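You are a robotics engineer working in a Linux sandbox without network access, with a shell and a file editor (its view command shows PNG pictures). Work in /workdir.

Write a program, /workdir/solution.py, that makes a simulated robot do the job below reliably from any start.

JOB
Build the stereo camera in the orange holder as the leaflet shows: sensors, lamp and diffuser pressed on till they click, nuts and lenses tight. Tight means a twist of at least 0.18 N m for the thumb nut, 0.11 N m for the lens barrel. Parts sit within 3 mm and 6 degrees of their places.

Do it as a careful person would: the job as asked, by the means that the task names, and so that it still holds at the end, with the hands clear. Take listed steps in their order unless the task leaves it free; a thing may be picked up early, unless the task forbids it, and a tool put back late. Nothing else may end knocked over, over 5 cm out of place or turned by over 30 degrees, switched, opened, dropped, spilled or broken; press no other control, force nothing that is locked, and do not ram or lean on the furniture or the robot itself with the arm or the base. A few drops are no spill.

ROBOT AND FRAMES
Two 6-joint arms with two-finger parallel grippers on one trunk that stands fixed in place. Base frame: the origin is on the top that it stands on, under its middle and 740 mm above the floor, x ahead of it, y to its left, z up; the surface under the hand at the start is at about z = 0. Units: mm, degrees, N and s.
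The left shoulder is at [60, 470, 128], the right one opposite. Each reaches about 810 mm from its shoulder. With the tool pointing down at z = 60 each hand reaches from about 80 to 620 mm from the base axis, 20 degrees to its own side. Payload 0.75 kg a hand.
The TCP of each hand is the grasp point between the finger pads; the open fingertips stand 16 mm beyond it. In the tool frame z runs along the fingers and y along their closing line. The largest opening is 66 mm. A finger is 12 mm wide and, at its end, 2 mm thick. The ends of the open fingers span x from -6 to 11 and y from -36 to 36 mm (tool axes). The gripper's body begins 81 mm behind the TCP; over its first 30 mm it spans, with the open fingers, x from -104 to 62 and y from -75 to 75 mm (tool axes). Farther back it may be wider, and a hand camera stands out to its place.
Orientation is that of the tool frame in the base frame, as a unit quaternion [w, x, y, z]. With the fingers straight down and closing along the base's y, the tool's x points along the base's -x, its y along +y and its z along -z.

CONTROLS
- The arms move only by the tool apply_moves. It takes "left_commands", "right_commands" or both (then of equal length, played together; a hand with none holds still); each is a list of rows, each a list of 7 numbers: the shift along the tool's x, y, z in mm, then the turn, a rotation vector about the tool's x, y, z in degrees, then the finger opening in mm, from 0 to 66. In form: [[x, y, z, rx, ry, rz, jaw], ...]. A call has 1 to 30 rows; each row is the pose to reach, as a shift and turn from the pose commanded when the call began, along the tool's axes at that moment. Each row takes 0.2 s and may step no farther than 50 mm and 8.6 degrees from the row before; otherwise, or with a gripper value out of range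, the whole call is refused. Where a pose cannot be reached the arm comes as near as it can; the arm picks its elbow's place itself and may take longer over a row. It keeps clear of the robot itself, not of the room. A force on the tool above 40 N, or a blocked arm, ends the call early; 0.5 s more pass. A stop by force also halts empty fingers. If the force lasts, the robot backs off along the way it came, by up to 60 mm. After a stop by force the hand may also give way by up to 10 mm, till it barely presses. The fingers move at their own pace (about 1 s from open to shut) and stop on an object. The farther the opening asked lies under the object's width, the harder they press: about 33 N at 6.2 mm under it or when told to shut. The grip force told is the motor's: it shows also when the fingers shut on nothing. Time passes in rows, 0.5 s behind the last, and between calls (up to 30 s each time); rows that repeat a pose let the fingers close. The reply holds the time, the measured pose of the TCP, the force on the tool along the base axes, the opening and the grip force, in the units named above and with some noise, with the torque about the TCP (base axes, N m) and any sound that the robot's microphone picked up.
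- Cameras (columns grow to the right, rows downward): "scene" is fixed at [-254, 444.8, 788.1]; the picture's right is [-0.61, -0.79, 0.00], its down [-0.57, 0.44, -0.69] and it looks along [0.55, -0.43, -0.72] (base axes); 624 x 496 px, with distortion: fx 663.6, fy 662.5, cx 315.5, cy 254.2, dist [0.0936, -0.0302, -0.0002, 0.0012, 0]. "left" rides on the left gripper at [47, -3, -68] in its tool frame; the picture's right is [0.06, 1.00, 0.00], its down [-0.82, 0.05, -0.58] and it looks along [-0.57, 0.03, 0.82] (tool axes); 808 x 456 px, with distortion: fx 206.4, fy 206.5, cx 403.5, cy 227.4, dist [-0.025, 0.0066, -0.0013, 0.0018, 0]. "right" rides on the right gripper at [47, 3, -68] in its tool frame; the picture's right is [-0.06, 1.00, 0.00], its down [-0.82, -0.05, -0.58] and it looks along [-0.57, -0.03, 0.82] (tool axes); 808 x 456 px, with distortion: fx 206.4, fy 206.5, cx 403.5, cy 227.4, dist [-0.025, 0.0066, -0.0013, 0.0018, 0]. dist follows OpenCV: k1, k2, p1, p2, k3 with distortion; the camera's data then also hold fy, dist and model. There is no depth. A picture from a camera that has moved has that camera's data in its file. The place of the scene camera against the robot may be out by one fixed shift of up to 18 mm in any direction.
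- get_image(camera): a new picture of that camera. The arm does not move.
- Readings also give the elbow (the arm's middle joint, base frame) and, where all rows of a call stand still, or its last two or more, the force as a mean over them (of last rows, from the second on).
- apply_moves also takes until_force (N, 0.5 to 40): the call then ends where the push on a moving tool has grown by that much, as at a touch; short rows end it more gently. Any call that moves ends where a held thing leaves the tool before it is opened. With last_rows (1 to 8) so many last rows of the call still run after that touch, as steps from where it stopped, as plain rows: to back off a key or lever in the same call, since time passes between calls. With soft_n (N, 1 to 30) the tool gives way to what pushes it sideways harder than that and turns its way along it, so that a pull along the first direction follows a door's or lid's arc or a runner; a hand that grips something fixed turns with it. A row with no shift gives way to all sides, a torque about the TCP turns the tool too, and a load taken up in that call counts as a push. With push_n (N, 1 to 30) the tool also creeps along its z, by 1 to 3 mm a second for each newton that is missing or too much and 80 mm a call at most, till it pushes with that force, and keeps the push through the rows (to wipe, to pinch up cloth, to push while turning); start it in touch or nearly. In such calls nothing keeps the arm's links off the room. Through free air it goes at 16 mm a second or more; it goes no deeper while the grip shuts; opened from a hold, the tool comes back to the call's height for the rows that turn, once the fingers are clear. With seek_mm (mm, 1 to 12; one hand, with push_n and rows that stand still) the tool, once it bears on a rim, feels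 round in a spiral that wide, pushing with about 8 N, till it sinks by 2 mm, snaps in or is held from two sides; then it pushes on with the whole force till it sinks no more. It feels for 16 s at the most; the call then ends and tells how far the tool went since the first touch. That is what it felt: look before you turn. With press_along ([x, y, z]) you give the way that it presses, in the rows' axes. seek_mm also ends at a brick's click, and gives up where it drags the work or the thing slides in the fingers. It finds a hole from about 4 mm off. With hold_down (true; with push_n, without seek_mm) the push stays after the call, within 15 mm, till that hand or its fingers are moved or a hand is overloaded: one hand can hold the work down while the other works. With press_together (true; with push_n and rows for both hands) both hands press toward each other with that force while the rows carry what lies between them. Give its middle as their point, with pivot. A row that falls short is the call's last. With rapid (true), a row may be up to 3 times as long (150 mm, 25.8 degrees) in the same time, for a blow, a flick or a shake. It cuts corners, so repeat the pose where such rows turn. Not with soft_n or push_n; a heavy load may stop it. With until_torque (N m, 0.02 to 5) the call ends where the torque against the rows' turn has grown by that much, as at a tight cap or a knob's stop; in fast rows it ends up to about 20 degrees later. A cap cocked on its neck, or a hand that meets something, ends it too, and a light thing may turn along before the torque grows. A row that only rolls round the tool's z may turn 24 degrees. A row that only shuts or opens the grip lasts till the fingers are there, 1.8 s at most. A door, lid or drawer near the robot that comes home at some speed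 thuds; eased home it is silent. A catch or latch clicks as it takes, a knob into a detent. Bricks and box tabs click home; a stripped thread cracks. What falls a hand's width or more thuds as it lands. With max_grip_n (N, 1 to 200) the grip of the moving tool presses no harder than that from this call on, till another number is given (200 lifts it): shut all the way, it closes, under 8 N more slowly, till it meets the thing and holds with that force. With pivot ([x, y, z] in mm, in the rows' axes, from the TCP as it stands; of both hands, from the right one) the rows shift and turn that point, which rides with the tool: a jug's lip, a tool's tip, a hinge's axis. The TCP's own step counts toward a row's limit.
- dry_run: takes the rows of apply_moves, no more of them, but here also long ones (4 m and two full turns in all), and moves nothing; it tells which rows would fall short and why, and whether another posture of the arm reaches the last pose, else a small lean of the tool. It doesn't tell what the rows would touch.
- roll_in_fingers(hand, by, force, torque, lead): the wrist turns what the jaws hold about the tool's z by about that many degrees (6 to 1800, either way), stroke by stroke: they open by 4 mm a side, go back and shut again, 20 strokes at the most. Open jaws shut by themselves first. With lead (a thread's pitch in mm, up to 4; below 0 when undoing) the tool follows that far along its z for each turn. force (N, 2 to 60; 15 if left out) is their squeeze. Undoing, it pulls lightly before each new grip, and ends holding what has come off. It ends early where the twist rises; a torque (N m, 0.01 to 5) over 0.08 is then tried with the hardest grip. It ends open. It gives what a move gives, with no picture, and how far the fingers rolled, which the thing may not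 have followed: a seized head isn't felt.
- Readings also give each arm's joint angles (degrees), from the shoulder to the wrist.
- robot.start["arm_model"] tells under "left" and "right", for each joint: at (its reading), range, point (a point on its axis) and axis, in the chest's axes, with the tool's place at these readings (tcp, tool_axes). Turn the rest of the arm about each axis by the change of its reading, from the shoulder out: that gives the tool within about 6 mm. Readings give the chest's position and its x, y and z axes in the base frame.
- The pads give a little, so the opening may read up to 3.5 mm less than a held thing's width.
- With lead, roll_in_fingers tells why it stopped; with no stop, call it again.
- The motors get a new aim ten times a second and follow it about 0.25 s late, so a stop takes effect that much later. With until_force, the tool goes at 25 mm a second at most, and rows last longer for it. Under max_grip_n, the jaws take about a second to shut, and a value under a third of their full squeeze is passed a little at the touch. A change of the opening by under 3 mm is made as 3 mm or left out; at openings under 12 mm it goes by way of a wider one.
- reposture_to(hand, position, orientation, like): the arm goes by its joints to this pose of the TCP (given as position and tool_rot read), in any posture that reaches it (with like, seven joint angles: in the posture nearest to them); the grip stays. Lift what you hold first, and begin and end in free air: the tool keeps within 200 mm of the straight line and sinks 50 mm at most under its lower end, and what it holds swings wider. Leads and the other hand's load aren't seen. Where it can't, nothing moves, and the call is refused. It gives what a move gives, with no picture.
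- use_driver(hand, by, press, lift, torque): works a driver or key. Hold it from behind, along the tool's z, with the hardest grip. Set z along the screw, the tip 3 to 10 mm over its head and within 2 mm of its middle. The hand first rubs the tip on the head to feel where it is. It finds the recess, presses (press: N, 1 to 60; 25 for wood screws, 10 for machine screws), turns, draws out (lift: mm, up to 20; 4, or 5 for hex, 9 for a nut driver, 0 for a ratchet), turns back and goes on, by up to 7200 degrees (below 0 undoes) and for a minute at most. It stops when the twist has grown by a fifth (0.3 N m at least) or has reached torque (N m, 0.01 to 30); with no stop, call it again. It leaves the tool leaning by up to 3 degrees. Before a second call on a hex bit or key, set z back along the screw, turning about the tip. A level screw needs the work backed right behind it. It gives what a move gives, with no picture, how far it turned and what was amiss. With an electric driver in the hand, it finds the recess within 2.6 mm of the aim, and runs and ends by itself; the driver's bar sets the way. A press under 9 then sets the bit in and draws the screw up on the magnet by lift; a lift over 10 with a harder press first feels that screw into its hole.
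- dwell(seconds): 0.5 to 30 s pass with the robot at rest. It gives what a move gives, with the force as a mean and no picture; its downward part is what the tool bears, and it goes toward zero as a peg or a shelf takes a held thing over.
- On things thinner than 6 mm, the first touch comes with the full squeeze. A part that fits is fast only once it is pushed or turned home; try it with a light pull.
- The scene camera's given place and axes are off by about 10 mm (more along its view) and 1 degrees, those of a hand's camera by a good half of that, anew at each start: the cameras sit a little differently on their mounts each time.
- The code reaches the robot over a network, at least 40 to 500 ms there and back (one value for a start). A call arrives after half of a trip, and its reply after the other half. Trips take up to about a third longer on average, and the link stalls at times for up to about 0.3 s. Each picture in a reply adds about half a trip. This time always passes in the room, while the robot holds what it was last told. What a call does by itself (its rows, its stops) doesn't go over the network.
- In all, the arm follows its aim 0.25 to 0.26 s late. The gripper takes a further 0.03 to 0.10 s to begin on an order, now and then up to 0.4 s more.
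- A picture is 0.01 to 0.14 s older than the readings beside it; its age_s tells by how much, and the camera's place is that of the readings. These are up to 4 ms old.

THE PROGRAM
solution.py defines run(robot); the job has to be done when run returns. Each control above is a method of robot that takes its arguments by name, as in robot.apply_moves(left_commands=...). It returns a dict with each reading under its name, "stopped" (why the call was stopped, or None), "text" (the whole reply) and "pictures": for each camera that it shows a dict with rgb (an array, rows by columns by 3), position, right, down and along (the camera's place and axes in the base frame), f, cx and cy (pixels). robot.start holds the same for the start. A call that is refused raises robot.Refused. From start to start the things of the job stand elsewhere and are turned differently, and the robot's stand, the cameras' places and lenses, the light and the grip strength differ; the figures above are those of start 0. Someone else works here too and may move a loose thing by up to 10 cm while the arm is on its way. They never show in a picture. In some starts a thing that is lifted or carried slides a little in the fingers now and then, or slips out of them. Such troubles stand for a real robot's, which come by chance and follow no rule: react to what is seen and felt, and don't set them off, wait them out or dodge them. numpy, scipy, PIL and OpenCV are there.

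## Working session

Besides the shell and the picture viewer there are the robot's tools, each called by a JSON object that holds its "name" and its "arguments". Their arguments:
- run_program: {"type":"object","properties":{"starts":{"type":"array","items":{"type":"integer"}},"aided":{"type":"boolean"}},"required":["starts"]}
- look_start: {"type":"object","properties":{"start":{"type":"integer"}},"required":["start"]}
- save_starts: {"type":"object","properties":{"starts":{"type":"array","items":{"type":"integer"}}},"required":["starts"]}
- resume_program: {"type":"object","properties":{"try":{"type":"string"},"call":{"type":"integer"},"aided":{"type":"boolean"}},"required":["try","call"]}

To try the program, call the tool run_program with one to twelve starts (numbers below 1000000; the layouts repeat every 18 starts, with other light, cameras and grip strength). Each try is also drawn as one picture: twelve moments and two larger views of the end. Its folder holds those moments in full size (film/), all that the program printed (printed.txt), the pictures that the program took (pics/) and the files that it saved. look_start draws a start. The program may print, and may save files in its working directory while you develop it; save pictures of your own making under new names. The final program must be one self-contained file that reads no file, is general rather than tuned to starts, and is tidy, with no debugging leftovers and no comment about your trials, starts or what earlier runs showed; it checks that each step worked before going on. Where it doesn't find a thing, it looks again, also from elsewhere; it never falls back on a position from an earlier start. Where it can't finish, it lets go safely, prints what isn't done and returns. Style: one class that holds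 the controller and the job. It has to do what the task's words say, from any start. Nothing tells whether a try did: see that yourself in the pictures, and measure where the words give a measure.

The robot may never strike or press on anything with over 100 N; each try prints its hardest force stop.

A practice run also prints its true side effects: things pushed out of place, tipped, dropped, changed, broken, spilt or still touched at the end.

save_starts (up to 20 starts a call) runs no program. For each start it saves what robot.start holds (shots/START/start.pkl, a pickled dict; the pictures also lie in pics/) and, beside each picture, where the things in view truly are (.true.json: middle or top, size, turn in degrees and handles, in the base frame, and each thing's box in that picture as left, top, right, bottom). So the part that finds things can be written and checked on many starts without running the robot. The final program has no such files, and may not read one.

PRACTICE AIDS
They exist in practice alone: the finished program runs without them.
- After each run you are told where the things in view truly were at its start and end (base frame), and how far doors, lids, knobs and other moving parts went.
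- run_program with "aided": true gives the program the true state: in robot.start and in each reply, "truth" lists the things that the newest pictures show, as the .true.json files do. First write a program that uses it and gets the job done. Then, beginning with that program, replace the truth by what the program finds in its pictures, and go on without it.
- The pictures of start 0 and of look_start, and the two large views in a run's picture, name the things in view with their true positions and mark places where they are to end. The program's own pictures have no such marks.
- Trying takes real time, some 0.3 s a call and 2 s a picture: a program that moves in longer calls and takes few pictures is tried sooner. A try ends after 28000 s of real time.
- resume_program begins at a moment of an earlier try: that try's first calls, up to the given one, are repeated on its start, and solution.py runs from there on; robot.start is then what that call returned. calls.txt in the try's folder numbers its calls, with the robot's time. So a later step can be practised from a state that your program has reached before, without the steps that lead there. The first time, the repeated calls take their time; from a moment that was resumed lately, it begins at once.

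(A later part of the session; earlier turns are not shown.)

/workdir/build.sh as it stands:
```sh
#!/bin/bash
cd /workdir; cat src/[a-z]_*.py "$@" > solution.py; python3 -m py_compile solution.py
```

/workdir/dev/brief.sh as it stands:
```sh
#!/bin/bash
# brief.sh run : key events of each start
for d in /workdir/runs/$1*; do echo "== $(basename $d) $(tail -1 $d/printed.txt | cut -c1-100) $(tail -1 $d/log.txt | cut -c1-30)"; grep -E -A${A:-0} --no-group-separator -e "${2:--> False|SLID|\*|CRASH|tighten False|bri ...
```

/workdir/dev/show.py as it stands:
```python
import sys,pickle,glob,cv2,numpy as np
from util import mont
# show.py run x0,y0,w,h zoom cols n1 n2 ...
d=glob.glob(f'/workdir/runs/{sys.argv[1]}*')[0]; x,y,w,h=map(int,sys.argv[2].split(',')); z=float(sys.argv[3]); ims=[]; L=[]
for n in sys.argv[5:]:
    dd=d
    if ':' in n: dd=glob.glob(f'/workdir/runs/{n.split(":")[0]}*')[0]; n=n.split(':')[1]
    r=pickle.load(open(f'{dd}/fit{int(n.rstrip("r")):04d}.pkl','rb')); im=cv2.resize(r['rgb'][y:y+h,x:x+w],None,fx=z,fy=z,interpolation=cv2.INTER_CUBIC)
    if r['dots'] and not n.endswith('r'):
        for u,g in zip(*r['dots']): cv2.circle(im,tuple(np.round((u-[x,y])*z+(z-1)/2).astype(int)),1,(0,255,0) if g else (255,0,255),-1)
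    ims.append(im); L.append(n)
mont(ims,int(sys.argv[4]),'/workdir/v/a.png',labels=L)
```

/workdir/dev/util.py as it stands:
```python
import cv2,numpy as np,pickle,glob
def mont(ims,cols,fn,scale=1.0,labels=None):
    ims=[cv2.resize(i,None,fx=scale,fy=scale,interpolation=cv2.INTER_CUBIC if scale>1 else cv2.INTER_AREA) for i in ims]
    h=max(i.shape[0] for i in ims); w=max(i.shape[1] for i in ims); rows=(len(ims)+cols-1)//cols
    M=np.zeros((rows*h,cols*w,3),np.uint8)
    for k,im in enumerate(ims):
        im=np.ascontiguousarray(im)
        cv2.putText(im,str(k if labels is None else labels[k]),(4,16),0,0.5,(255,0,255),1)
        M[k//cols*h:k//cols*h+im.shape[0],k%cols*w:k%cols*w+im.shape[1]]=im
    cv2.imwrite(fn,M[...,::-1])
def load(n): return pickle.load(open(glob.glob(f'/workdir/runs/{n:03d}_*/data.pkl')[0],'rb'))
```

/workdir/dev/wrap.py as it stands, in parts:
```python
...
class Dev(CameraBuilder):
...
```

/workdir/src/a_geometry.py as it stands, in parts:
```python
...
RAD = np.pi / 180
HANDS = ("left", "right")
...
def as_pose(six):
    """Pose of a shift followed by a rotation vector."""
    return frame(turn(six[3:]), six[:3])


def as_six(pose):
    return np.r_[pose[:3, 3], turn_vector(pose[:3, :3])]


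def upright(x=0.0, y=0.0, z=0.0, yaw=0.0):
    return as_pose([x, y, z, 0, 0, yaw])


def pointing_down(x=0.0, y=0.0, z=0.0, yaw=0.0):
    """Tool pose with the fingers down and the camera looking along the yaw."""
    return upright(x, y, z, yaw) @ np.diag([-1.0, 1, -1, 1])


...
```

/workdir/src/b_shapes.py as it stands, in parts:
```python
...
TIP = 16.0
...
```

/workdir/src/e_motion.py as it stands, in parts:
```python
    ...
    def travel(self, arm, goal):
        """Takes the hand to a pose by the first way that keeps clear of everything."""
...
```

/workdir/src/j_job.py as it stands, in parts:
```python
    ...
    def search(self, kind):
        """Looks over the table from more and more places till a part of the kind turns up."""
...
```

```bash
cd /workdir; for s in 65 70; do echo == $s; cut -c1-170 runs/027_start$s/log.txt | head -50; cat runs/027_start$s/printed.txt; done
```

```text
== 65
0 0s   fit l d [-2.8  2.6 -0.9  1.   1.   0. ] hold:1.00
2 5s travel l [440. 300. 230.] gap [ 0.3 -0.2 -1.1 -0.1 -0.1 -0.1] -> True 
5 11s travel r [ 440. -300.  230.] gap [ 0.5  0.2 -1.5 -0.   0.3 -0.1] -> True 
7 15s travel l [250. 230. 250.] gap [-0.2 -0.1 -0.5  0.1  0.2 -0.1] -> True 
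8 15s   fit l d [ 0.3 -0.5 -0.2 -0.1 -0.1  0.9] hold:1.00
9 19s travel r [ 250. -230.  250.] gap [-0.2  0.2 -0.3 -0.2  0.1 -0.2] -> True 
11 24s travel l [ 50. 240. 250.] gap [-0.6 -0.3 -0.7  0.1  0.  -0.1] -> True 
13 29s travel r [  50. -240.  250.] gap [ 0.   0.  -0.2 -0.1 -0.2  0.2] -> True 
15 37s travel l [470. 440. 210.] gap [ 1.8 -0.2 -0.  -0.1 -0.1  0.3] -> True 
17 44s travel r [ 470. -440.  210.] gap [-0.4  1.4  0.9  0.3 -0.2 -0.2] -> True 
19 48s travel l [270. 450. 210.] gap [-1.7  0.6 -0.5  0.   0.   0.2] -> True 
20 48s   fit l d [-0.1 -0.8  0.1 -0.3  0.2 -0.1] hold:0.85
21 52s travel r [ 270. -450.  210.] gap [-0.7 -0.2 -0.5 -0.1  0.  -0.1] -> True 
23 57s travel l [300.  90. 210.] gap [ 0.5 -0.4  0.5 -0.2 -0.2 -0.2] -> True 
24 57s   fit l d [ 0.7 -1.   0.  -0.4 -0.2 -0.2] hold:1.00
25 62s travel r [300. -90. 210.] gap [ 1.   1.   0.9  0.3 -0.1  0. ] -> True 
27 66s travel l [170. 120. 210.] gap [-1.  -1.  -0.3  0.1  0.1  0.1] -> True 
28 66s   fit l d [-0.5  2.  -0.1  0.2 -0.   0.3] hold:1.00
29 70s travel r [ 170. -120.  210.] gap [-0.1  0.3 -0.4 -0.2 -0.  -0.1] -> True 
30 70s   fit r d [-10.1   0.3  -0.9  -0.1  -1.3   3.4] hold:0.95
30 70s survey  -> True 
30 70s MARK task 0 housing
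31 79s travel r [ 230. -400.  190.] gap [-0.7 -0.4 -0.4 -0.2 -0.1  0.1] -> True 
32 82s travel l [ 71. 342. 170.] gap [-0.  -0.2  0.6 -0.   0.  -0.2] -> True 
33 82s   fit l d [ 0.3  0.1  0.3  0.1 -0.1  0.2] hold:0.92 hous:0.74
33 82s inspect l housing [ 77.3 327.2  -0.   -0.    0.    6.6] -> True 
33 82s pick l housing [ 77.3 327.2  -0.   -0.    0.    6.6] -> False F[-2.  0. -3.] w66.0 g0.0
33 82s bring_near  housing [ 77.3 327.2  -0.   -0.    0.    6.6] -> None 
34 85s travel l [ 72. 341. 170.] gap [ 0.1  0.2 -0.1  0.2  0.1  0. ] -> True 
35 85s   fit l d [-0.1  0.1 -0.1  0.   0.1 -0. ] hold:0.89 hous:0.91
35 85s inspect l housing [ 77.5 326.9  -0.    0.    0.    6.8] -> True 
35 85s pick l housing [ 77.5 326.9  -0.    0.    0.    6.8] -> False F[-0. -1.  0.] w66.0 g0.0
35 85s bring_near  housing [ 77.5 326.9  -0.    0.    0.    6.8] -> None 
36 87s travel l [ 72. 341. 170.] gap [-0.6 -0.1 -0.1  0.2 -0.  -0. ] -> True 
37 87s   fit l d [ 0.   0.1  0.   0.  -0.   0. ] hold:0.89 hous:0.89
37 87s inspect l housing [ 77.3 327.   -0.   -0.   -0.    6.8] -> True 
37 87s pick l housing [ 77.3 327.   -0.   -0.   -0.    6.8] -> False F[-1. -0.  0.] w66.0 g0.1
37 87s bring_near  housing [ 77.3 327.   -0.   -0.   -0.    6.8] -> None 
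38 90s travel l [ 72. 341. 170.] gap [-0.3 -0.1 -0.1  0.1 -0.   0. ] -> True 
39 90s   fit l d [ 0.1  0.   0.  -0.  -0.1  0. ] hold:0.90 hous:0.83
39 90s inspect l housing [ 77.4 327.4   0.   -0.    0.    6.7] -> True 
39 90s pick l housing [ 77.4 327.4   0.   -0.    0.    6.7] -> False F[-1.  0.  0.] w66.0 g0.1
39 90s bring_near  housing [ 77.4 327.4   0.   -0.    0.    6.7] -> None 
40 92s travel l [ 72. 341. 170.] gap [-0.4  0.2 -0.2  0.1 -0.  -0.1] -> True 
41 92s   fit l d [-0.  0.  0.  0.  0. -0.] hold:0.91 hous:0.91
41 92s inspect l housing [ 77.5 327.1   0.   -0.   -0.    7. ] -> True 
41 92s pick l housing [ 77.5 327.1   0.   -0.   -0.    7. ] -> False F[-1. -1. -1.] w66.0 g0.1
41 92s bring_near  housing [ 77.5 327.1   0.   -0.   -0.    7. ] -> None 
42 95s travel l [ 72. 341. 170.] gap [ 0.3 -0.  -0.2  0.1 -0.   0. ] -> True 
43 95s   fit l d [ 0.1  0.   0.   0.  -0.   0. ] hold:0.88 hous:0.90
Not done: a housing is not in place; a board is not in place; a sensor is not in place; a sensor is not in place; a cover is not in place; a nut is not in place; a nut is not in place; a lens is not in place; a lens is not in place; a lamp is not in place; a diffuser is not in place.
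== 70
0 0s   fit l d [17.6  8.1  1.2  2.2 -5.2  0.8] hold:1.00
0 0s   fit r d [19.   4.2  1.  -0.5  2.5 -3.1] hold:1.00
2 5s travel l [440. 300. 230.] gap [ 1.7 -1.8 -0.1 -0.  -0.  -0. ] -> True 
3 5s   fit l d [ 1.   0.4 -0.1  0.2 -0.2  0.3] hold:0.99
5 10s travel r [ 440. -300.  230.] gap [-0.1 -0.  -0.8 -0.   0.2 -0. ] -> True 
6 10s   fit r d [ 6.6  5.   0.   0.4  0.3 -0.5] hold:1.00
7 14s travel l [250. 230. 250.] gap [-0.4 -0.5  1.3  0.3  0.  -0.3] -> True 
9 18s travel r [ 250. -230.  250.] gap [-0.2  1.  -1.9  0.   0.3  0.1] -> True 
11 22s travel l [ 50. 240. 250.] gap [ 0.3  0.6 -0.1  0.1 -0.  -0.2] -> True 
13 27s travel r [  50. -240.  250.] gap [ 1.8  0.2 -0.5 -0.  -0.1 -0.1] -> True 
14 27s survey  -> True 
14 27s MARK task 0 housing
15 37s travel r [ 230. -400.  190.] gap [ 0.2  1.3  0.7 -0.   0.1 -0.3] -> True 
16 43s travel l [195. 392. 170.] gap [-0.7  0.2 -1.5 -0.3 -0.   0.1] -> True 
17 43s   fit l d [-0.   0.  -0.2 -0.  -0.   0. ] hous:0.91
17 43s inspect l housing [208.7 390.   -0.    0.    0.   91.2] -> True 
18 48s    * apply_moves  {'left hand out of reach, approached as far as the arm can': "row 19 (row 19: the arm would meet the robot's body; short by 4.0 mm and 0.0 degree
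18 48s travel l [209. 390.  43.] gap [ -2.9   2.  -18.2   0.1   0.2   0. ] -> False 
18 48s pick l housing [208.7 390.   -0.    0.    0.   91.2] -> False F[ 1. -0.  6.] w65.9 g0.1
20 51s travel l [208. 405. 170.] gap [ 1.4 -0.3 -0.1 -0.2 -0.2 -0.1] -> True 
21 51s   fit l d [ 0.2  0.6 -0.2  0.2 -0.1  0.5] hold:0.86 hous:0.81
21 51s inspect l housing [208.7 390.    0.    0.    0.   91.6] -> True 
22 54s    * apply_moves  {'left hand out of reach, approached as far as the arm can': "row 6 (row 6: the arm would meet the robot's body; short by 15.0 mm and 0.0 degrees
22 54s travel l [209. 390.  43.] gap [ -4.2   0.5 -14.2   0.1  -0.1  -0.1] -> False 
22 54s pick l housing [208.7 390.    0.    0.    0.   91.6] -> False F[ 1. -1.  4.] w65.9 g0.0
24 57s travel l [208. 405. 170.] gap [ 2.  -1.8 -0.7 -0.4 -0.2  0.1] -> True 
25 57s   fit l d [ 0.   0.1 -0.1  0.  -0.   0. ] hold:0.95 hous:0.81
25 57s inspect l housing [208.7 390.2   0.    0.    0.   91.7] -> True 
26 59s    * apply_moves  {'left hand out of reach, approached as far as the arm can': "row 6 (row 6: the arm would meet the robot's body; short by 14.0 mm and 0.0 degrees
26 59s travel l [209. 390.  43.] gap [ -4.2   0.5 -13.3   0.1   0.    0.1] -> False 
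26 59s pick l housing [208.7 390.2   0.    0.    0.   91.7] -> False F[ 1. -1.  5.] w65.9 g0.1
28 63s travel l [208. 405. 170.] gap [-0.4 -1.5  0.9 -0.3 -0.2  0.2] -> True 
29 63s   fit l d [ 0.   0.1 -0.1  0.  -0.   0. ] hold:0.91 hous:0.84
29 63s inspect l housing [209.  390.    0.    0.    0.   91.7] -> True 
30 65s    * apply_moves  {'left hand out of reach, approached as far as the arm can': "row 6 (row 6: the arm would meet the robot's body; short by 13.0 mm and 0.0 degrees
30 65s travel l [209. 390.  43.] gap [ -3.6   0.8 -13.7   0.1  -0.1   0.1] -> False 
30 65s pick l housing [209.  390.    0.    0.    0.   91.7] -> False F[0. 1. 4.] w65.9 g0.1
32 68s travel l [209. 405. 170.] gap [ 1.2 -0.5 -0.4 -0.1  0.1  0.1] -> True 
33 68s   fit l d [-0.  0. -0.  0.  0. -0.] hold:0.97 hous:0.82
33 68s inspect l housing [208.7 390.4   0.   -0.    0.   91.8] -> True 
34 71s    * apply_moves  {'left hand out of reach, approached as far as the arm can': "row 6 (row 6: the arm would meet the robot's body; short by 13.0 mm and 0.0 degrees
34 71s travel l [209. 390.  43.] gap [ -4.4   2.8 -10.4   0.2   0.    0.1] -> False 
34 71s pick l housing [208.7 390.4   0.   -0.    0.   91.8] -> False F[1. 1. 5.] w65.9 g0.0
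36 74s travel l [208. 405. 170.] gap [-0.6  0.7  2.9 -0.1 -0.   0.1] -> True 
37 74s   fit l d [ 0.   0.1  0.1  0.  -0.  -0. ] hold:0.95 hous:0.83
37 74s inspect l housing [209.1 390.5  -0.    0.    0.   91.7] -> True 
38 76s    * apply_moves  {'left hand out of reach, approached as far as the arm can': "row 5 (row 5: the arm would meet the robot's body; short by 4.0 mm and 0.0 degrees)
38 76s travel l [209. 390.  43.] gap [ -2.5   0.1 -18.6   0.1   0.    0. ] -> False 
38 76s pick l housing [209.1 390.5  -0.    0.    0.   91.7] -> False F[-0.  1.  6.] w65.9 g0.0
40 80s travel l [209. 405. 170.] gap [ 0.7 -1.  -0.5 -0.1  0.1 -0.2] -> True 
Not done: a housing is not in place; a board is not in place; a sensor is not in place; a sensor is not in place; a cover is not in place; a nut is not in place; a nut is not in place; a lens is not in place; a lens is not in place; a lamp is not in place; a diffuser is not in place.
```

```bash
cd /workdir && s=54; grep -n "MARK task" runs/027_start$s/log.txt; tail -40 runs/027_start$s/log.txt | cut -c1-170; cat runs/027_start$s/printed.txt; dev/brief.sh 027
```

```text
11:14 28s MARK task 0 housing
41:37 80s MARK task 1 board
72:65 136s MARK task 2 sensor
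99:90 187s MARK task 3 sensor
142:130 271s MARK task 4 cover
169:151 313s MARK task 5 nut
220:219 455s MARK task 6 nut
236 489s pick r nut [ 232.1 -469.1   -0.     0.     0.    92.2] -> False F[-1.  2.  5.] w37.8 g0.1
238 492s travel r [ 231. -454.  115.] gap [ 0.4 -1.1  1.3  0.1  0.2 -0.1] -> True 
239 492s   fit r d [-0. -0.  0. -0. -0. -0.] nut:0.93
239 492s inspect r nut [ 232.4 -469.1   -0.     0.     0.    98.5] -> True 
240 495s    * apply_moves  {'right hand out of reach, approached as far as the arm can': "row 4 (row 4: the arm would meet the robot's body; short by 15.0 mm and 2.0 degr
240 495s travel r [ 232. -469.   43.] gap [ -0.8  -6.9 -13.5  -0.1  -0.   -1.7] -> False 
240 495s pick r nut [ 232.4 -469.1   -0.     0.     0.    98.5] -> False F[-0. -0.  5.] w37.8 g0.1
242 498s travel r [ 234. -454.  115.] gap [ 0.8 -0.7 -0.3  0.1 -0.   0.2] -> True 
243 498s   fit r d [ 0. -0. -0. -0. -0.  0.] nut:0.94
243 498s inspect r nut [ 232.2 -469.     0.     0.    -0.    85.3] -> True 
244 501s    * apply_moves  {'right hand out of reach, approached as far as the arm can': "row 4 (row 4: the arm would meet the robot's body; short by 10.0 mm and 0.0 degr
244 501s travel r [ 232. -469.   43.] gap [ -2.8  -4.4 -12.2  -0.2   0.2  -0.2] -> False 
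244 501s pick r nut [ 232.2 -469.     0.     0.    -0.    85.3] -> False F[0. 1. 6.] w37.8 g0.0
246 505s travel r [ 233. -454.  115.] gap [-1.1  0.  -0.9  0.1  0.3 -0.2] -> True 
247 505s   fit r d [ 0. -0.  0.  0. -0.  0.] nut:0.96
247 505s inspect r nut [ 232.3 -469.5   -0.     0.     0.    80.8] -> True 
248 507s    * apply_moves  {'right hand out of reach, approached as far as the arm can': "row 5 (row 5: the arm would meet the robot's body; short by 7.0 mm and 1.0 degre
248 507s travel r [ 232. -470.   43.] gap [-1.7 -2.5 -7.4 -0.3  0.3  1. ] -> False 
248 507s pick r nut [ 232.3 -469.5   -0.     0.     0.    80.8] -> False F[-0.  1.  6.] w37.8 g0.2
250 511s travel r [ 231. -455.  115.] gap [ 0.  -0.9 -0.9  0.   0.  -0.2] -> True 
251 511s   fit r d [ 0. -0.  0. -0. -0.  0.] nut:0.95
251 511s inspect r nut [ 232.1 -468.8   -0.     0.     0.    35.9] -> True 
252 513s    * apply_moves  {'right hand out of reach, approached as far as the arm can': "row 4 (row 4: the arm would meet the robot's body; short by 10.0 mm and 0.0 degr
252 513s travel r [ 232. -469.   43.] gap [ -1.9  -3.7 -10.1  -0.1  -0.   -0. ] -> False 
252 513s pick r nut [ 232.1 -468.8   -0.     0.     0.    35.9] -> False F[0. 2. 4.] w37.8 g0.0
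254 517s travel r [ 231. -454.  115.] gap [ 1.   0.1 -1.7 -0.1 -0.   0.1] -> True 
255 517s   fit r d [-0. -0.  0. -0. -0. -0.] nut:0.93
255 517s inspect r nut [ 232.1 -468.8   -0.     0.     0.    97.1] -> True 
256 519s    * apply_moves  {'right hand out of reach, approached as far as the arm can': "row 4 (row 4: the arm would meet the robot's body; short by 12.0 mm and 0.0 degr
256 519s travel r [ 232. -469.   43.] gap [ -0.3  -2.5 -11.2   0.    0.1   0.1] -> False 
256 519s pick r nut [ 232.1 -468.8   -0.     0.     0.    97.1] -> False F[ 1. -2.  5.] w37.8 g0.1
258 523s travel r [ 230. -454.  115.] gap [-0.3 -0.6  0.1 -0.1 -0.   0. ] -> True 
259 523s   fit r d [-0. -0.  0. -0. -0.  0.] nut:0.95
259 523s inspect r nut [ 232.1 -469.    -0.     0.     0.    36.5] -> True 
260 525s    * apply_moves  {'right hand out of reach, approached as far as the arm can': "row 4 (row 4: the arm would meet the robot's body; short by 11.0 mm and 0.0 degr
260 525s travel r [ 232. -469.   43.] gap [-0.7 -3.6 -9.9 -0.1  0.1 -0.3] -> False 
260 525s pick r nut [ 232.1 -469.    -0.     0.     0.    36.5] -> False F[-0.  1.  5.] w37.8 g0.0
262 528s travel l [230. 400. 190.] gap [ 0.2  0.1 -0.3 -0.  -0.1  0.1] -> True 
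265 535s travel r [ 230. -400.  190.] gap [-1.   0.4  0.6 -0.   0.1 -0.1] -> True 
265 535s END
Not done: a nut is not in place; a lens is not in place; a lens is not in place; a lamp is not in place; a diffuser is not in place.
== 027_start54 Not done: a nut is not in place; a lens is not in place; a lens is not in place; a lamp is not in pl 265 535s END
30 70s   SLID True [ 0.2 -0.  -0.9 -0.4  0.1  0.3] w 53.8
105 221s bring_near  sensor [180.3   1.1   0.    0.    0.   89.9] -> None 
116 246s   SLID True [ 0.4 -0.   1.8  0.1  4.3  0.2] w 21.4
224 470s    * apply_moves  {'right hand out of reach, approached as far as the arm can': "row 19 (row 19: the arm would meet the robot's body; short b
224 470s travel r [ 233. -469.   43.] gap [-2.4 -1.2 -5.5  0.2  0.1 -0.2] -> False 
224 470s pick r nut [ 232.8 -468.9   -0.    -0.    -0.  -176.3] -> False F[0. 0. 5.] w37.8 g0.0
228 476s    * apply_moves  {'right hand out of reach, approached as far as the arm can': "row 4 (row 4: the arm would meet the robot's body; short by 
228 476s travel r [ 232. -469.   43.] gap [ -0.7  -1.1 -11.3   0.1   0.2   0. ] -> False 
228 476s pick r nut [ 232.3 -468.8   -0.     0.     0.    35.3] -> False F[ 0. -2.  6.] w37.8 g0.1
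232 482s    * apply_moves  {'right hand out of reach, approached as far as the arm can': "row 4 (row 4: the arm would meet the robot's body; short by 
232 482s travel r [ 232. -469.   43.] gap [  0.5  -4.5 -12.8  -0.1   0.   -0. ] -> False 
232 482s pick r nut [ 232.3 -469.2   -0.     0.     0.    49.7] -> False F[0. 1. 5.] w37.8 g0.2
236 489s    * apply_moves  {'right hand out of reach, approached as far as the arm can': "row 4 (row 4: the arm would meet the robot's body; short by 
236 489s travel r [ 232. -469.   43.] gap [ -1.4  -2.3 -11.5  -0.1   0.1  -0.4] -> False 
236 489s pick r nut [ 232.1 -469.1   -0.     0.     0.    92.2] -> False F[-1.  2.  5.] w37.8 g0.1
240 495s    * apply_moves  {'right hand out of reach, approached as far as the arm can': "row 4 (row 4: the arm would meet the robot's body; short by 
240 495s travel r [ 232. -469.   43.] gap [ -0.8  -6.9 -13.5  -0.1  -0.   -1.7] -> False 
240 495s pick r nut [ 232.4 -469.1   -0.     0.     0.    98.5] -> False F[-0. -0.  5.] w37.8 g0.1
244 501s    * apply_moves  {'right hand out of reach, approached as far as the arm can': "row 4 (row 4: the arm would meet the robot's body; short by 
244 501s travel r [ 232. -469.   43.] gap [ -2.8  -4.4 -12.2  -0.2   0.2  -0.2] -> False 
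244 501s pick r nut [ 232.2 -469.     0.     0.    -0.    85.3] -> False F[0. 1. 6.] w37.8 g0.0
248 507s    * apply_moves  {'right hand out of reach, approached as far as the arm can': "row 5 (row 5: the arm would meet the robot's body; short by 
248 507s travel r [ 232. -470.   43.] gap [-1.7 -2.5 -7.4 -0.3  0.3  1. ] -> False 
248 507s pick r nut [ 232.3 -469.5   -0.     0.     0.    80.8] -> False F[-0.  1.  6.] w37.8 g0.2
252 513s    * apply_moves  {'right hand out of reach, approached as far as the arm can': "row 4 (row 4: the arm would meet the robot's body; short by 
252 513s travel r [ 232. -469.   43.] gap [ -1.9  -3.7 -10.1  -0.1  -0.   -0. ] -> False 
252 513s pick r nut [ 232.1 -468.8   -0.     0.     0.    35.9] -> False F[0. 2. 4.] w37.8 g0.0
256 519s    * apply_moves  {'right hand out of reach, approached as far as the arm can': "row 4 (row 4: the arm would meet the robot's body; short by 
256 519s travel r [ 232. -469.   43.] gap [ -0.3  -2.5 -11.2   0.    0.1   0.1] -> False 
256 519s pick r nut [ 232.1 -468.8   -0.     0.     0.    97.1] -> False F[ 1. -2.  5.] w37.8 g0.1
== 027_start57 The camera is built. 559 1259s END
30 75s bring_near  housing [ 179.7   14.1    0.    -0.    -0.  -179.8] -> None 
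73 175s bring_near  board [181.5  14.7   0.    0.    0.   29.9] -> None 
78 190s pick r board [181.3  15.1  -0.   -0.    0.   29.9] -> False F[ 0. -1. -2.] w37.6 g0.0
80 194s pick r board [182.3 109.9  -0.   -0.    0.   34.4] -> False F[ 1.  1. -1.] w65.6 g0.1
95 236s bring_near  board [180.6  14.6   0.    0.    0.   30.1] -> None 
161 385s    * apply_moves stopped in row 18 (left hand): the held thing left the tool; the commanded pose is now the measured one {}
161 385s travel l [180.   0.  55.] gap [-155.3 -149.9  -57.4   -0.3   -0.1  -52.9] -> False 
161 385s   SLID False [0. 0. 0. 0. 0. 0.] w 0.0
163 389s bring_near  sensor [335.3 150.    0.    0.    0.  -37.1] -> None 
179 423s bring_near  sensor [179.3   0.3   0.    0.    0.   89.9] -> None 
242 565s   SLID True [-0.5 -0.1  0.1  0.2 -4.7 -0. ] w 24.6
319 740s   SLID True [ 0.5  0.  -0.9 -0.1 20.  -0. ] w 24.4
449 1020s bring_near  lens [179.1   0.2   0.    0.    0.  105. ] -> None 
== 027_start60 The camera is built. 477 965s END
32 76s bring_near  housing [179.7   1.1   0.    0.    0.   59.9] -> None 
74 168s bring_near  board [178.7   0.2   0.    0.    0.   60.1] -> None 
137 303s bring_near  sensor [180.   -0.7   0.    0.    0.   -0.1] -> None 
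459 931s   SLID True [ 0.8  0.3 -0.9  0.2  6.5  0. ] w 16.9
461 935s   SLID True [-0.6 -0.1  2.7 -0.1  7.4 -0. ] w 16.9
== 027_start62 The camera is built. 529 987s END
27 55s   SLID True [-1.  -0.1  2.3  0.2 -0.8 -0.3] w 53.3
98 179s   SLID True [ 0.1  0.1  1.8  0.   3.4 -0.3] w 21.0
128 239s bring_near  cover [ 180.8    2.     0.    -0.    -0.  -119.8] -> None 
173 330s bring_near  nut [ 180.2    1.7    0.    -0.    -0.  -135.1] -> None 
461 846s bring_near  lamp [179.5   1.5   0.    0.    0.  119.7] -> None 
503 932s bring_near  diffuser [ 181.4   -1.     0.    -0.    -0.  -150.2] -> None 
517 963s   SLID True [ 0.1 -0.6  0.9 -0.3  7.7 -0. ] w 16.8
== 027_start64 The camera is built. 510 1139s END
30 72s   SLID True [-0.3 -0.  -1.2 -0.1 -1.   0.3] w 53.8
123 282s bring_near  cover [179.4  -0.6   0.    0.    0.   90. ] -> None 
306 693s bring_near  lens [180.7   0.4   0.    0.    0.  150.3] -> None 
429 955s bring_near  lamp [179.7   0.5   0.    0.    0.  120. ] -> None 
451 1008s   SLID True [ 1.9  0.  -1.1  0.1  7.3 -0. ] w 16.5
455 1019s   SLID True [ 1.3 -0.  -0.5  0.2  8.   0. ] w 16.5
462 1030s   seated False lamp 0.93 [ 1.1  0.2  2.2 -0.  -7.9 -0.2]
479 1071s bring_near  diffuser [ 179.8    0.8    0.    -0.    -0.  -150. ] -> None 
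== 027_start65 Not done: a housing is not in place; a board is not in place; a sensor is not in place; a sensor is  55 114s END
33 82s pick l housing [ 77.3 327.2  -0.   -0.    0.    6.6] -> False F[-2.  0. -3.] w66.0 g0.0
33 82s bring_near  housing [ 77.3 327.2  -0.   -0.    0.    6.6] -> None 
35 85s pick l housing [ 77.5 326.9  -0.    0.    0.    6.8] -> False F[-0. -1.  0.] w66.0 g0.0
35 85s bring_near  housing [ 77.5 326.9  -0.    0.    0.    6.8] -> None 
37 87s pick l housing [ 77.3 327.   -0.   -0.   -0.    6.8] -> False F[-1. -0.  0.] w66.0 g0.1
37 87s bring_near  housing [ 77.3 327.   -0.   -0.   -0.    6.8] -> None 
39 90s pick l housing [ 77.4 327.4   0.   -0.    0.    6.7] -> False F[-1.  0.  0.] w66.0 g0.1
39 90s bring_near  housing [ 77.4 327.4   0.   -0.    0.    6.7] -> None 
41 92s pick l housing [ 77.5 327.1   0.   -0.   -0.    7. ] -> False F[-1. -1. -1.] w66.0 g0.1
41 92s bring_near  housing [ 77.5 327.1   0.   -0.   -0.    7. ] -> None 
43 95s pick l housing [ 77.1 327.   -0.   -0.   -0.    6.9] -> False F[-1.  1. -1.] w66.0 g0.1
43 95s bring_near  housing [ 77.1 327.   -0.   -0.   -0.    6.9] -> None 
45 98s pick l housing [ 77.2 327.2   0.   -0.    0.    6.8] -> False F[-1.  1. -0.] w66.0 g0.0
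45 98s bring_near  housing [ 77.2 327.2   0.   -0.    0.    6.8] -> None 
47 100s pick l housing [ 77.4 326.9   0.   -0.   -0.    6.9] -> False F[-2. -1.  0.] w66.0 g0.1
47 100s bring_near  housing [ 77.4 326.9   0.   -0.   -0.    6.9] -> None 
49 103s pick l housing [ 77.2 327.1   0.   -0.   -0.    6.7] -> False F[-1. -0.  0.] w66.0 g0.0
49 103s bring_near  housing [ 77.2 327.1   0.   -0.   -0.    6.7] -> None 
51 105s pick l housing [ 77.3 327.2  -0.   -0.   -0.    6.8] -> False F[-1. -0. -0.] w66.0 g0.1
51 105s bring_near  housing [ 77.3 327.2  -0.   -0.   -0.    6.8] -> None 
== 027_start66 The camera is built. 492 977s END
47 103s   SLID True [ 0.3 -0.1 -0.2  0.1  0.1 -0. ] w 23.0
52 114s bring_near  board [179.4  -1.3   0.    0.    0.  -30.2] -> None 
117 247s bring_near  sensor [180.2  -0.3   0.    0.    0.    0.1] -> None 
175 362s   SLID True [ 0.4 -0.  -0.3  0.   0.1 -0. ] w 25.1
312 640s    * apply_moves stopped in row 7 (right hand): the held thing left the tool; the commanded pose is now the measured one {}
312 640s   SLID False [0. 0. 0. 0. 0. 0.] w 0.0
312 640s install r lens [  0.9  -0.2  28.1  -0.2   0.  165. ] cover [  -1.    -0.3   13.9    0.    -0.  -180. ] [36.  0. 23.] gap [-425.4   75.   -36.
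378 760s bring_near  lens [179.8   0.4   0.    0.    0.  120.1] -> None 
438 874s pick r lamp [ 376.1 -326.8   -0.     0.    -0.  -177.1] -> False F[ 1. -1. -1.] w31.5 g0.0
455 908s   SLID True [ 1.8  0.  -1.   0.1  8.6 -0. ] w 16.7
== 027_start70 Not done: a housing is not in place; a board is not in place; a sensor is not in place; a sensor is  59 108s END
18 48s    * apply_moves  {'left hand out of reach, approached as far as the arm can': "row 19 (row 19: the arm would meet the robot's body; short by 4
18 48s travel l [209. 390.  43.] gap [ -2.9   2.  -18.2   0.1   0.2   0. ] -> False 
18 48s pick l housing [208.7 390.   -0.    0.    0.   91.2] -> False F[ 1. -0.  6.] w65.9 g0.1
22 54s    * apply_moves  {'left hand out of reach, approached as far as the arm can': "row 6 (row 6: the arm would meet the robot's body; short by 15.
22 54s travel l [209. 390.  43.] gap [ -4.2   0.5 -14.2   0.1  -0.1  -0.1] -> False 
22 54s pick l housing [208.7 390.    0.    0.    0.   91.6] -> False F[ 1. -1.  4.] w65.9 g0.0
26 59s    * apply_moves  {'left hand out of reach, approached as far as the arm can': "row 6 (row 6: the arm would meet the robot's body; short by 14.
26 59s travel l [209. 390.  43.] gap [ -4.2   0.5 -13.3   0.1   0.    0.1] -> False 
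26 59s pick l housing [208.7 390.2   0.    0.    0.   91.7] -> False F[ 1. -1.  5.] w65.9 g0.1
30 65s    * apply_moves  {'left hand out of reach, approached as far as the arm can': "row 6 (row 6: the arm would meet the robot's body; short by 13.
30 65s travel l [209. 390.  43.] gap [ -3.6   0.8 -13.7   0.1  -0.1   0.1] -> False 
30 65s pick l housing [209.  390.    0.    0.    0.   91.7] -> False F[0. 1. 4.] w65.9 g0.1
34 71s    * apply_moves  {'left hand out of reach, approached as far as the arm can': "row 6 (row 6: the arm would meet the robot's body; short by 13.
34 71s travel l [209. 390.  43.] gap [ -4.4   2.8 -10.4   0.2   0.    0.1] -> False 
34 71s pick l housing [208.7 390.4   0.   -0.    0.   91.8] -> False F[1. 1. 5.] w65.9 g0.0
38 76s    * apply_moves  {'left hand out of reach, approached as far as the arm can': "row 5 (row 5: the arm would meet the robot's body; short by 4.0
38 76s travel l [209. 390.  43.] gap [ -2.5   0.1 -18.6   0.1   0.    0. ] -> False 
38 76s pick l housing [209.1 390.5  -0.    0.    0.   91.7] -> False F[-0.  1.  6.] w65.9 g0.0
42 82s    * apply_moves  {'left hand out of reach, approached as far as the arm can': "row 6 (row 6: the arm would meet the robot's body; short by 18.
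42 82s travel l [209. 391.  43.] gap [ -3.7  -2.8 -18.3   0.1   0.   -0.1] -> False 
42 82s pick l housing [209.1 390.6  -0.   -0.   -0.   91.7] -> False F[1. 1. 6.] w65.9 g0.1
46 88s    * apply_moves  {'left hand out of reach, approached as far as the arm can': "row 6 (row 6: the arm would meet the robot's body; short by 11.
46 88s travel l [209. 390.  43.] gap [-4.7  2.4 -9.8  0.1  0.   0.3] -> False 
46 88s pick l housing [209.1 390.4   0.    0.    0.   91.6] -> False F[1. 1. 5.] w65.9 g0.0
50 93s    * apply_moves  {'left hand out of reach, approached as far as the arm can': "row 6 (row 6: the arm would meet the robot's body; short by 18.
50 93s travel l [209. 390.  43.] gap [ -4.7  -1.1 -15.4   0.1  -0.    0.1] -> False 
50 93s pick l housing [209.2 390.3  -0.    0.    0.   91.7] -> False F[1. 1. 5.] w65.9 g0.1
54 99s    * apply_moves  {'left hand out of reach, approached as far as the arm can': "row 6 (row 6: the arm would meet the robot's body; short by 13.
54 99s travel l [209. 391.  43.] gap [ -2.9  -0.2 -14.    0.1  -0.    0.1] -> False 
54 99s pick l housing [209.4 390.6   0.   -0.    0.   91.7] -> False F[ 1. -1.  5.] w65.9 g0.1
```

```bash
cd /workdir && cat dev/lib.py; ls shots | tr '\n' ' '; ls shots/0 shots/0/pics; python3 - <<'E'
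import json,glob,numpy as np
for s in range(18):
    T={}
    for f in glob.glob(f'shots/{s}/**/*.true.json',recursive=True):
        j=json.load(open(f))
        for t in (j if isinstance(j,list) else j.get('things',j)):
            T[t['name']]=t
    out=[]
    for n,t in T.items():
        c=np.array(t['centre'][:2]); r=min(np.hypot(c[0]-60,c[1]-470),np.hypot(c[0]-60,c[1]+470))
        if r<260 or r>540: out.append(f"{n[:14]}({c[0]:.0f},{c[1]:.0f},y{t['yaw']:.0f}) r{r:.0f}")
    print(s,len(T),*out)
E
```

```text
import sys,glob,pickle,time,json
sys.path.insert(0,'/workdir/dev')
from util import mont,load
exec(compile(''.join(open(f).read() for f in sorted(glob.glob('/workdir/src/[a-z]_*.py'))),'src','exec'))
np.set_printoptions(precision=2,suppress=True,linewidth=200)
NAMES={'camera housing':HOUSING,'camera board':BOARD,'camera cover':COVER,'image sensor':SENSOR,'thumb nut':NUT,'lens barrel':LENS,'fill lamp':LAMP,'lamp diffuser':DIFFUSER,'camera leaflet':LEAFLET}
def rd(r,h):
    w,x,y,z=r[h+'_tool_rot']; return frame(Rotation.from_quat([x,y,z,w]).as_matrix(),r[h+'_position'])
def overlay(c,arm,view,nodes,state,z=2):
    e=c.measure(arm,view,nodes,state,2); im=cv2.resize(np.clip(view.rgb,0,255).astype(np.uint8),None,fx=z,fy=z,interpolation=cv2.INTER_CUBIC)
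    if e is not None:
        for u,g in zip(project(view,e.points),e.sharp&(np.abs(e.distance)<1)): cv2.circle(im,tuple(np.round(u*z+(z-1)/2).astype(int)),1,(0,255,0) if g else (255,0,255),-1)
    return im
0 1 10 11 12 13 14 15 16 17 2 3 4 5 6 7 8 9 shots/0:
pics
start.pkl

shots/0/pics:
000_left.json
000_left.png
000_left.true.json
000_right.json
000_right.png
000_right.true.json
000_scene.json
000_scene.png
000_scene.true.json
0 9 thumb nut(227,-468,y-120) r167 fill lamp(462,-1,y164) r618 camera leaflet(589,-20,y-90) r695
1 9 camera housing(47,264,y-12) r206
2 9 camera housing(101,276,y-92) r198 lamp diffuser(268,-323,y-180) r255 camera leaflet(571,-40,y-90) r668
3 9 lens barrel(155,-314,y-89) r183 camera leaflet(639,-20,y-90) r733
4 9 camera housing(62,276,y69) r194 fill lamp(413,-12,y-101) r578 camera leaflet(543,179,y-91) r564
5 9 camera housing(180,341,y-16) r176 camera board(381,1,y101) r568 lamp diffuser(202,-329,y-99) r200 camera leaflet(536,140,y-90) r579
6 9 camera leaflet(570,-8,y-91) r688
7 9 camera leaflet(628,68,y-92) r696
8 9 camera housing(186,291,y-11) r219 camera leaflet(614,7,y-86) r722
9 9 lamp diffuser(145,-257,y-153) r229 camera leaflet(539,130,y-90) r587
10 9 camera housing(120,219,y-133) r258 camera leaflet(539,30,y-90) r650
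11 9 camera housing(83,328,y-173) r144 camera board(260,427,y112) r205
12 9 thumb nut(235,-439,y152) r178 lens barrel(178,-246,y-63) r253 camera leaflet(612,43,y-92) r698
13 9 thumb nut(357,7,y-80) r550 fill lamp(201,-275,y72) r241 camera leaflet(529,33,y-94) r641
14 8 camera board(235,359,y16) r207 lens barrel(137,-355,y-50) r138 camera leaflet(489,-20,y-90) r622
15 9 camera housing(-4,281,y67) r200 camera board(208,363,y64) r183 camera leaflet(502,132,y-99) r556
16 9 camera housing(200,381,y90) r166 thumb nut(248,-303,y93) r251 lens barrel(468,-19,y162) r608 camera leaflet(640,34,y-91) r726
17 9 camera cover(596,-324,y-85) r556 lamp diffuser(100,-257,y-27) r217 camera leaflet(617,49,y-91) r698
```

{"name": "look_start", "arguments": {"start": 65}}

```text
time_s: 0.0
left_position: [282.9, 214.0, 287.6]
left_tool_rot: [-0.003, 0.001, 1.0, 0.005]
left_wrist_force: [0.0, -0.3, 0.3]
left_ft_torque: [-0.01, -0.01, -0.03]
left_width: 66.0
left_finger_force: 0.0
left_joint angles: [49.0, -2.3, 0.0, 81.4, 0.0, 101.7, 48.8]
left_elbow: [91.0, 434.0, 430.1]
right_position: [345.8, -76.1, 211.7]
right_tool_rot: [-0.004, -0.001, 1.0, -0.006]
right_wrist_force: [-0.4, -0.1, 0.9]
right_ft_torque: [0.0, -0.01, -0.02]
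right_width: 66.0
right_finger_force: 0.1
right_joint angles: [54.0, 28.0, 0.0, 53.1, 0.1, 99.8, 53.9]
right_elbow: [173.0, -314.0, 364.9]
chest position: [-0.1, -0.0, 128.2]
chest axes: [[1.0, -0.0004, 0.0], [0.0004, 1.0, 0.0], [0.0, 0.0, 1.0]]
pictures: runs/028_start65/pics/000_scene.png, runs/028_start65/pics/000_right.png, runs/028_start65/pics/000_left.png
```

View /workdir/runs/028_start65/pics/000_scene.png

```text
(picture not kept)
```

```bash
cd /workdir && python3 - <<'E'
import sys; sys.path.insert(0,'dev')
from lib import *
st=pickle.load(open('shots/11/start.pkl','rb'))
for h in HANDS:
    m=st['arm_model'][h]
    for k in m: print(h,k,np.array(m[k]).round(2).tolist())
E
ls runs/027_start65/ | head -30; cd dev; python3 show.py 027_start65 0,0,808,456 1 1 33r
```

```text
left at [35.56, 10.27, 0.0, 79.58, -0.1, 90.93, 35.4]
left range [[-175.0, 175.0], [-104.0, 70.0], [0.0, 0.0], [2.0, 178.0], [-175.0, 175.0], [-105.0, 126.0], [-175.0, 175.0]]
left point [[60.0, 470.0, -48.0], [60.0, 470.0, 0.0], [60.0, 470.0, 0.0], [151.2, 404.8, 284.6], [313.9, 288.5, 285.1], [395.2, 230.3, 285.4], [394.2, 231.3, 180.7]]
left axis [[0.0, 0.0, -1.0], [0.58, 0.81, 0.0], [0.0, 0.0, 0.0], [0.58, 0.81, 0.0], [-0.81, 0.58, -0.0], [0.58, 0.81, 0.0], [0.01, -0.01, 1.0]]
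30.pkl
calls.txt
film
film.png
fit0000.pkl
fit0008.pkl
fit0020.pkl
fit0024.pkl
fit0028.pkl
fit0030.pkl
fit0033.pkl
fit0035.pkl
fit0037.pkl
fit0039.pkl
fit0041.pkl
fit0043.pkl
fit0045.pkl
fit0047.pkl
fit0049.pkl
fit0051.pkl
log.txt
moves.pkl
pics
printed.txt
solution.pyTraceback (most recent call last):
  File "<stdin>", line 6, in <module>
numpy._core._exceptions._UFuncOutputCastingError: Cannot cast ufunc 'multiply' output from dtype('float64') to dtype('bool') with casting rule 'same_kind'
```

View /workdir/v/a.png

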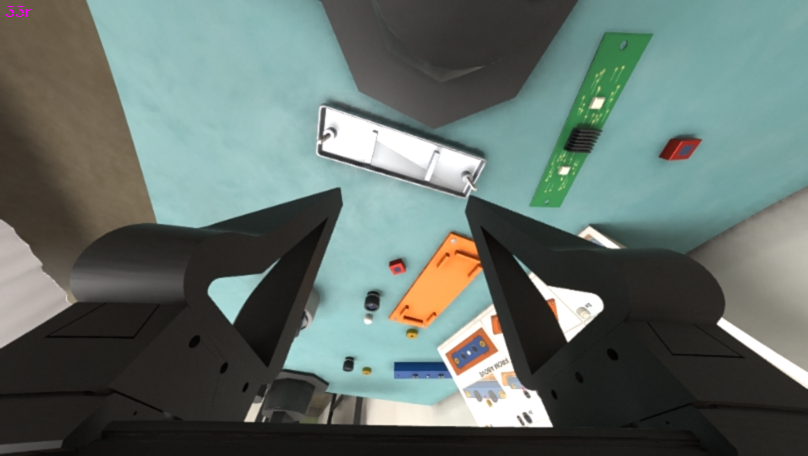

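```bash
cd /workdir && grep -h "out of reach" runs/027_start70/log.txt | head -2; grep -rl dry_run dev runs/*/solution.py | head; python3 - <<'E'
import sys; sys.path.insert(0,'dev')
from lib import *
st=pickle.load(open('shots/11/start.pkl','rb'))
m=st['arm_model']['left']
for k in m: 
    if k not in ('at','range','point','axis'): print(k,m[k])
E
```

```text
18 48s    * apply_moves  {'left hand out of reach, approached as far as the arm can': "row 19 (row 19: the arm would meet the robot's body; short by 4.0 mm and 0.0 degrees)"}
22 54s    * apply_moves  {'left hand out of reach, approached as far as the arm can': "row 6 (row 6: the arm would meet the robot's body; short by 15.0 mm and 0.0 degrees)"}
slides [False, False, False, False, False, False, False]
tcp [393.3, 232.2, 85.7]
tool_axes [[-1.0, 0.002, 0.0093], [0.0021, 1.0, 0.0094], [-0.0093, 0.0094, -0.9999]]
```

```bash
cd /workdir && cat > dev/exp20.py <<'E'
def run(robot):
    c = Dev(robot); arm = c.arms[0]
    foot = arm.chain.points[0, :2]
    c.travel(arm, pointing_down(330, 400, 150, 0))
    out = []
    def probe(poses):
        rows = [[*map(float, as_six(inv(arm.aim) @ p)), 40.0] for p in poses]
        try: r = robot.dry_run(left_commands=rows)
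        except robot.Refused as e: return 'REF ' + str(e)
        return r
    b = -30
    way = np.array([np.cos(b * RAD), np.sin(b * RAD)])
    for yaw in (0, 45, 90, 135, 170):
        poses = [pointing_down(*(foot + way * r), 19, b + yaw) for r in range(250, 100, -5)]
        r = probe(poses)
        print(yaw, r if isinstance(r, str) else {k: v for k, v in r.items() if k not in ('pictures', 'truth')})
E
./build.sh dev/wrap.py dev/exp20.py
```

```text
(no output)
```

{"name": "run_program", "arguments": {"starts": [0], "aided": true}}

```text
start 0: the program ran to its end; ended at 8 s after 7 calls; force stops 0; side effects: none; picture: runs/029_start0/film.png
truly, at the start (base frame, mm): camera housing middle [132.0, 188.0, 24.0], turned -130.0 degrees; camera board middle [311.0, 212.0, 8.0], turned -56.0 degrees; camera cover middle [376.0, -246.0, 15.0], turned -85.0 degrees; image sensor middle [412.0, 130.0, 7.0], turned 37.0 degrees; thumb nut middle [227.0, -75.0, 6.0], turned -1.0 degrees; lens barrel middle [178.0, -365.0, 14.0], turned 51.0 degrees; image sensor middle [462.0, 266.0, 7.0], turned 33.0 degrees; thumb nut middle [227.0, -468.0, 6.0], turned -120.0 degrees; lens barrel middle [415.0, -78.0, 14.0], turned -175.0 degrees; fill lamp middle [462.0, -1.0, 11.0], turned 164.0 degrees; lamp diffuser middle [206.0, -128.0, 8.0], turned -179.0 degrees; camera leaflet middle [589.0, -20.0, 133.0], turned -90.0 degrees
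truly, at the end (base frame, mm): camera housing middle [132.0, 188.0, 24.0], turned -130.0 degrees; camera board middle [311.0, 212.0, 8.0], turned -56.0 degrees; camera cover middle [376.0, -246.0, 15.0], turned -85.0 degrees; image sensor middle [412.0, 130.0, 7.0], turned 37.0 degrees; thumb nut middle [227.0, -75.0, 6.0], turned -1.0 degrees; lens barrel middle [178.0, -365.0, 14.0], turned 51.0 degrees; image sensor middle [462.0, 266.0, 7.0], turned 33.0 degrees; thumb nut middle [227.0, -468.0, 6.0], turned -120.0 degrees; lens barrel middle [415.0, -78.0, 14.0], turned -175.0 degrees; fill lamp middle [462.0, -1.0, 11.0], turned 164.0 degrees; lamp diffuser middle [206.0, -128.0, 8.0], turned -179.0 degrees; camera leaflet middle [589.0, -20.0, 133.0], turned -90.0 degrees
0 {'stopped': None, 'text': "left hand would fall short: row 25, 26, 27, 28, 29, 30 (row 25: the arm would meet the robot's body; short by 5.0 mm and 0.0 degrees; no clear posture reaches the last pose from here)", 'left hand would fall short': "row 25, 26, 27, 28, 29, 30 (row 25: the arm would meet the robot's body; short by 5.0 mm and 0.0 degrees; no clear posture reaches the last pose from here)"}
45 {'stopped': None, 'text': "left hand would fall short: row 17, 18, 19, 20, 21, 22, 23, 24, 25, 26, 27, 28, 29, 30 (row 17: the arm would meet the robot's body; short by 5.0 mm and 0.0 degrees; no clear posture reaches the last pose from here)", 'left hand would fall short': "row 17, 18, 19, 20, 21, 22, 23, 24, 25, 26, 27, 28, 29, 30 (row 17: the arm would meet the robot's body; short by 5.0 mm and 0.0 degrees; no clear posture reaches the last pose from here)"}
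90 {'stopped': None, 'text': "left hand would fall short: row 16, 17, 18, 19, 20, 21, 22, 23, 24, 25, 26, 27, 28, 29, 30 (row 16: the arm would meet the robot's body; short by 3.0 mm and 0.0 degrees; no clear posture reaches the last pose from here)", 'left hand would fall short': "row 16, 17, 18, 19, 20, 21, 22, 23, 24, 25, 26, 27, 28, 29, 30 (row 16: the arm would meet the robot's body; short by 3.0 mm and 0.0 degrees; no clear posture reaches the last pose from here)"}
135 {'stopped': None, 'text': "left hand would fall short: row 17, 18, 19, 20, 21, 22, 23, 24, 25, 26, 27, 28, 29, 30 (row 17: the arm would meet the robot's body; short by 5.0 mm and 0.0 degrees; no clear posture reaches the last pose from here)", 'left hand would fall short': "row 17, 18, 19, 20, 21, 22, 23, 24, 25, 26, 27, 28, 29, 30 (row 17: the arm would meet the robot's body; short by 5.0 mm and 0.0 degrees; no clear posture reaches the last pose from here)"}
170 {'stopped': None, 'text': "left hand would fall short: row 20, 21, 22, 23, 24, 25, 26, 27, 28, 29, 30 (row 20: the arm would meet the robot's body; short by 4.0 mm and 0.0 degrees; no clear posture reaches the last pose from here)", 'left hand would fall short': "row 20, 21, 22, 23, 24, 25, 26, 27, 28, 29, 30 (row 20: the arm would meet the robot's body; short by 4.0 mm and 0.0 degrees; no clear posture reaches the last pose from here)"}
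```

```bash
cd /workdir && cat > dev/exp20.py <<'E'
import re
def run(robot):
    c = Dev(robot); out = []
    for arm, sd, bs in ((c.arms[0], 1, (-45, -110, 10)), (c.arms[1], -1, (-45,))):
        foot = arm.chain.points[0, :2]
        for b in bs:
            main = b == -45 and sd == 1
            b *= sd
            way = np.array([np.cos(b * RAD), np.sin(b * RAD)])
            c.travel(arm, pointing_down(*(foot + way * 280), 190, b))
            for z, lean in ([(3, 0), (3, 15), (3, -15), (3, 30), (3, -30), (13, 0), (35, 0), (35, 30), (35, -30), (60, 0), (100, 0), (150, 0)] if main else [(3, 0)]):
                res = []
                for yaw in range(-165, 166, 15):
                    rs = np.arange(230, 80, -5)
                    poses = [pointing_down(*(foot + way * r), z, b + yaw) @ as_pose([0, 0, 0, 0, lean, 0]) @ upright(z=-TIP) for r in rs]
                    rows = [[*map(float, as_six(inv(arm.aim) @ p)), 40.0] for p in poses]
                    try: t = robot.dry_run(**{arm.hand + '_commands': rows})['text']
                    except robot.Refused as e: t = 'REF ' + str(e)
                    m = re.search(r"\(row (\d+): (.*?); short by ([\d.]+) mm", t)
                    r = rs[int(m[1]) - 1] + float(m[3]) if m else 80
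                    out.append((arm.hand, b, z, lean, yaw, r, t)); res.append(f"{r:.0f}" + ('' if not m or 'body' in m[2] else '?'))
                print(arm.hand[0], b, z, lean, *res)
    pickle.dump(out, open('dry.pkl', 'wb'))
E
./build.sh dev/wrap.py dev/exp20.py
```

```text
(no output)
```

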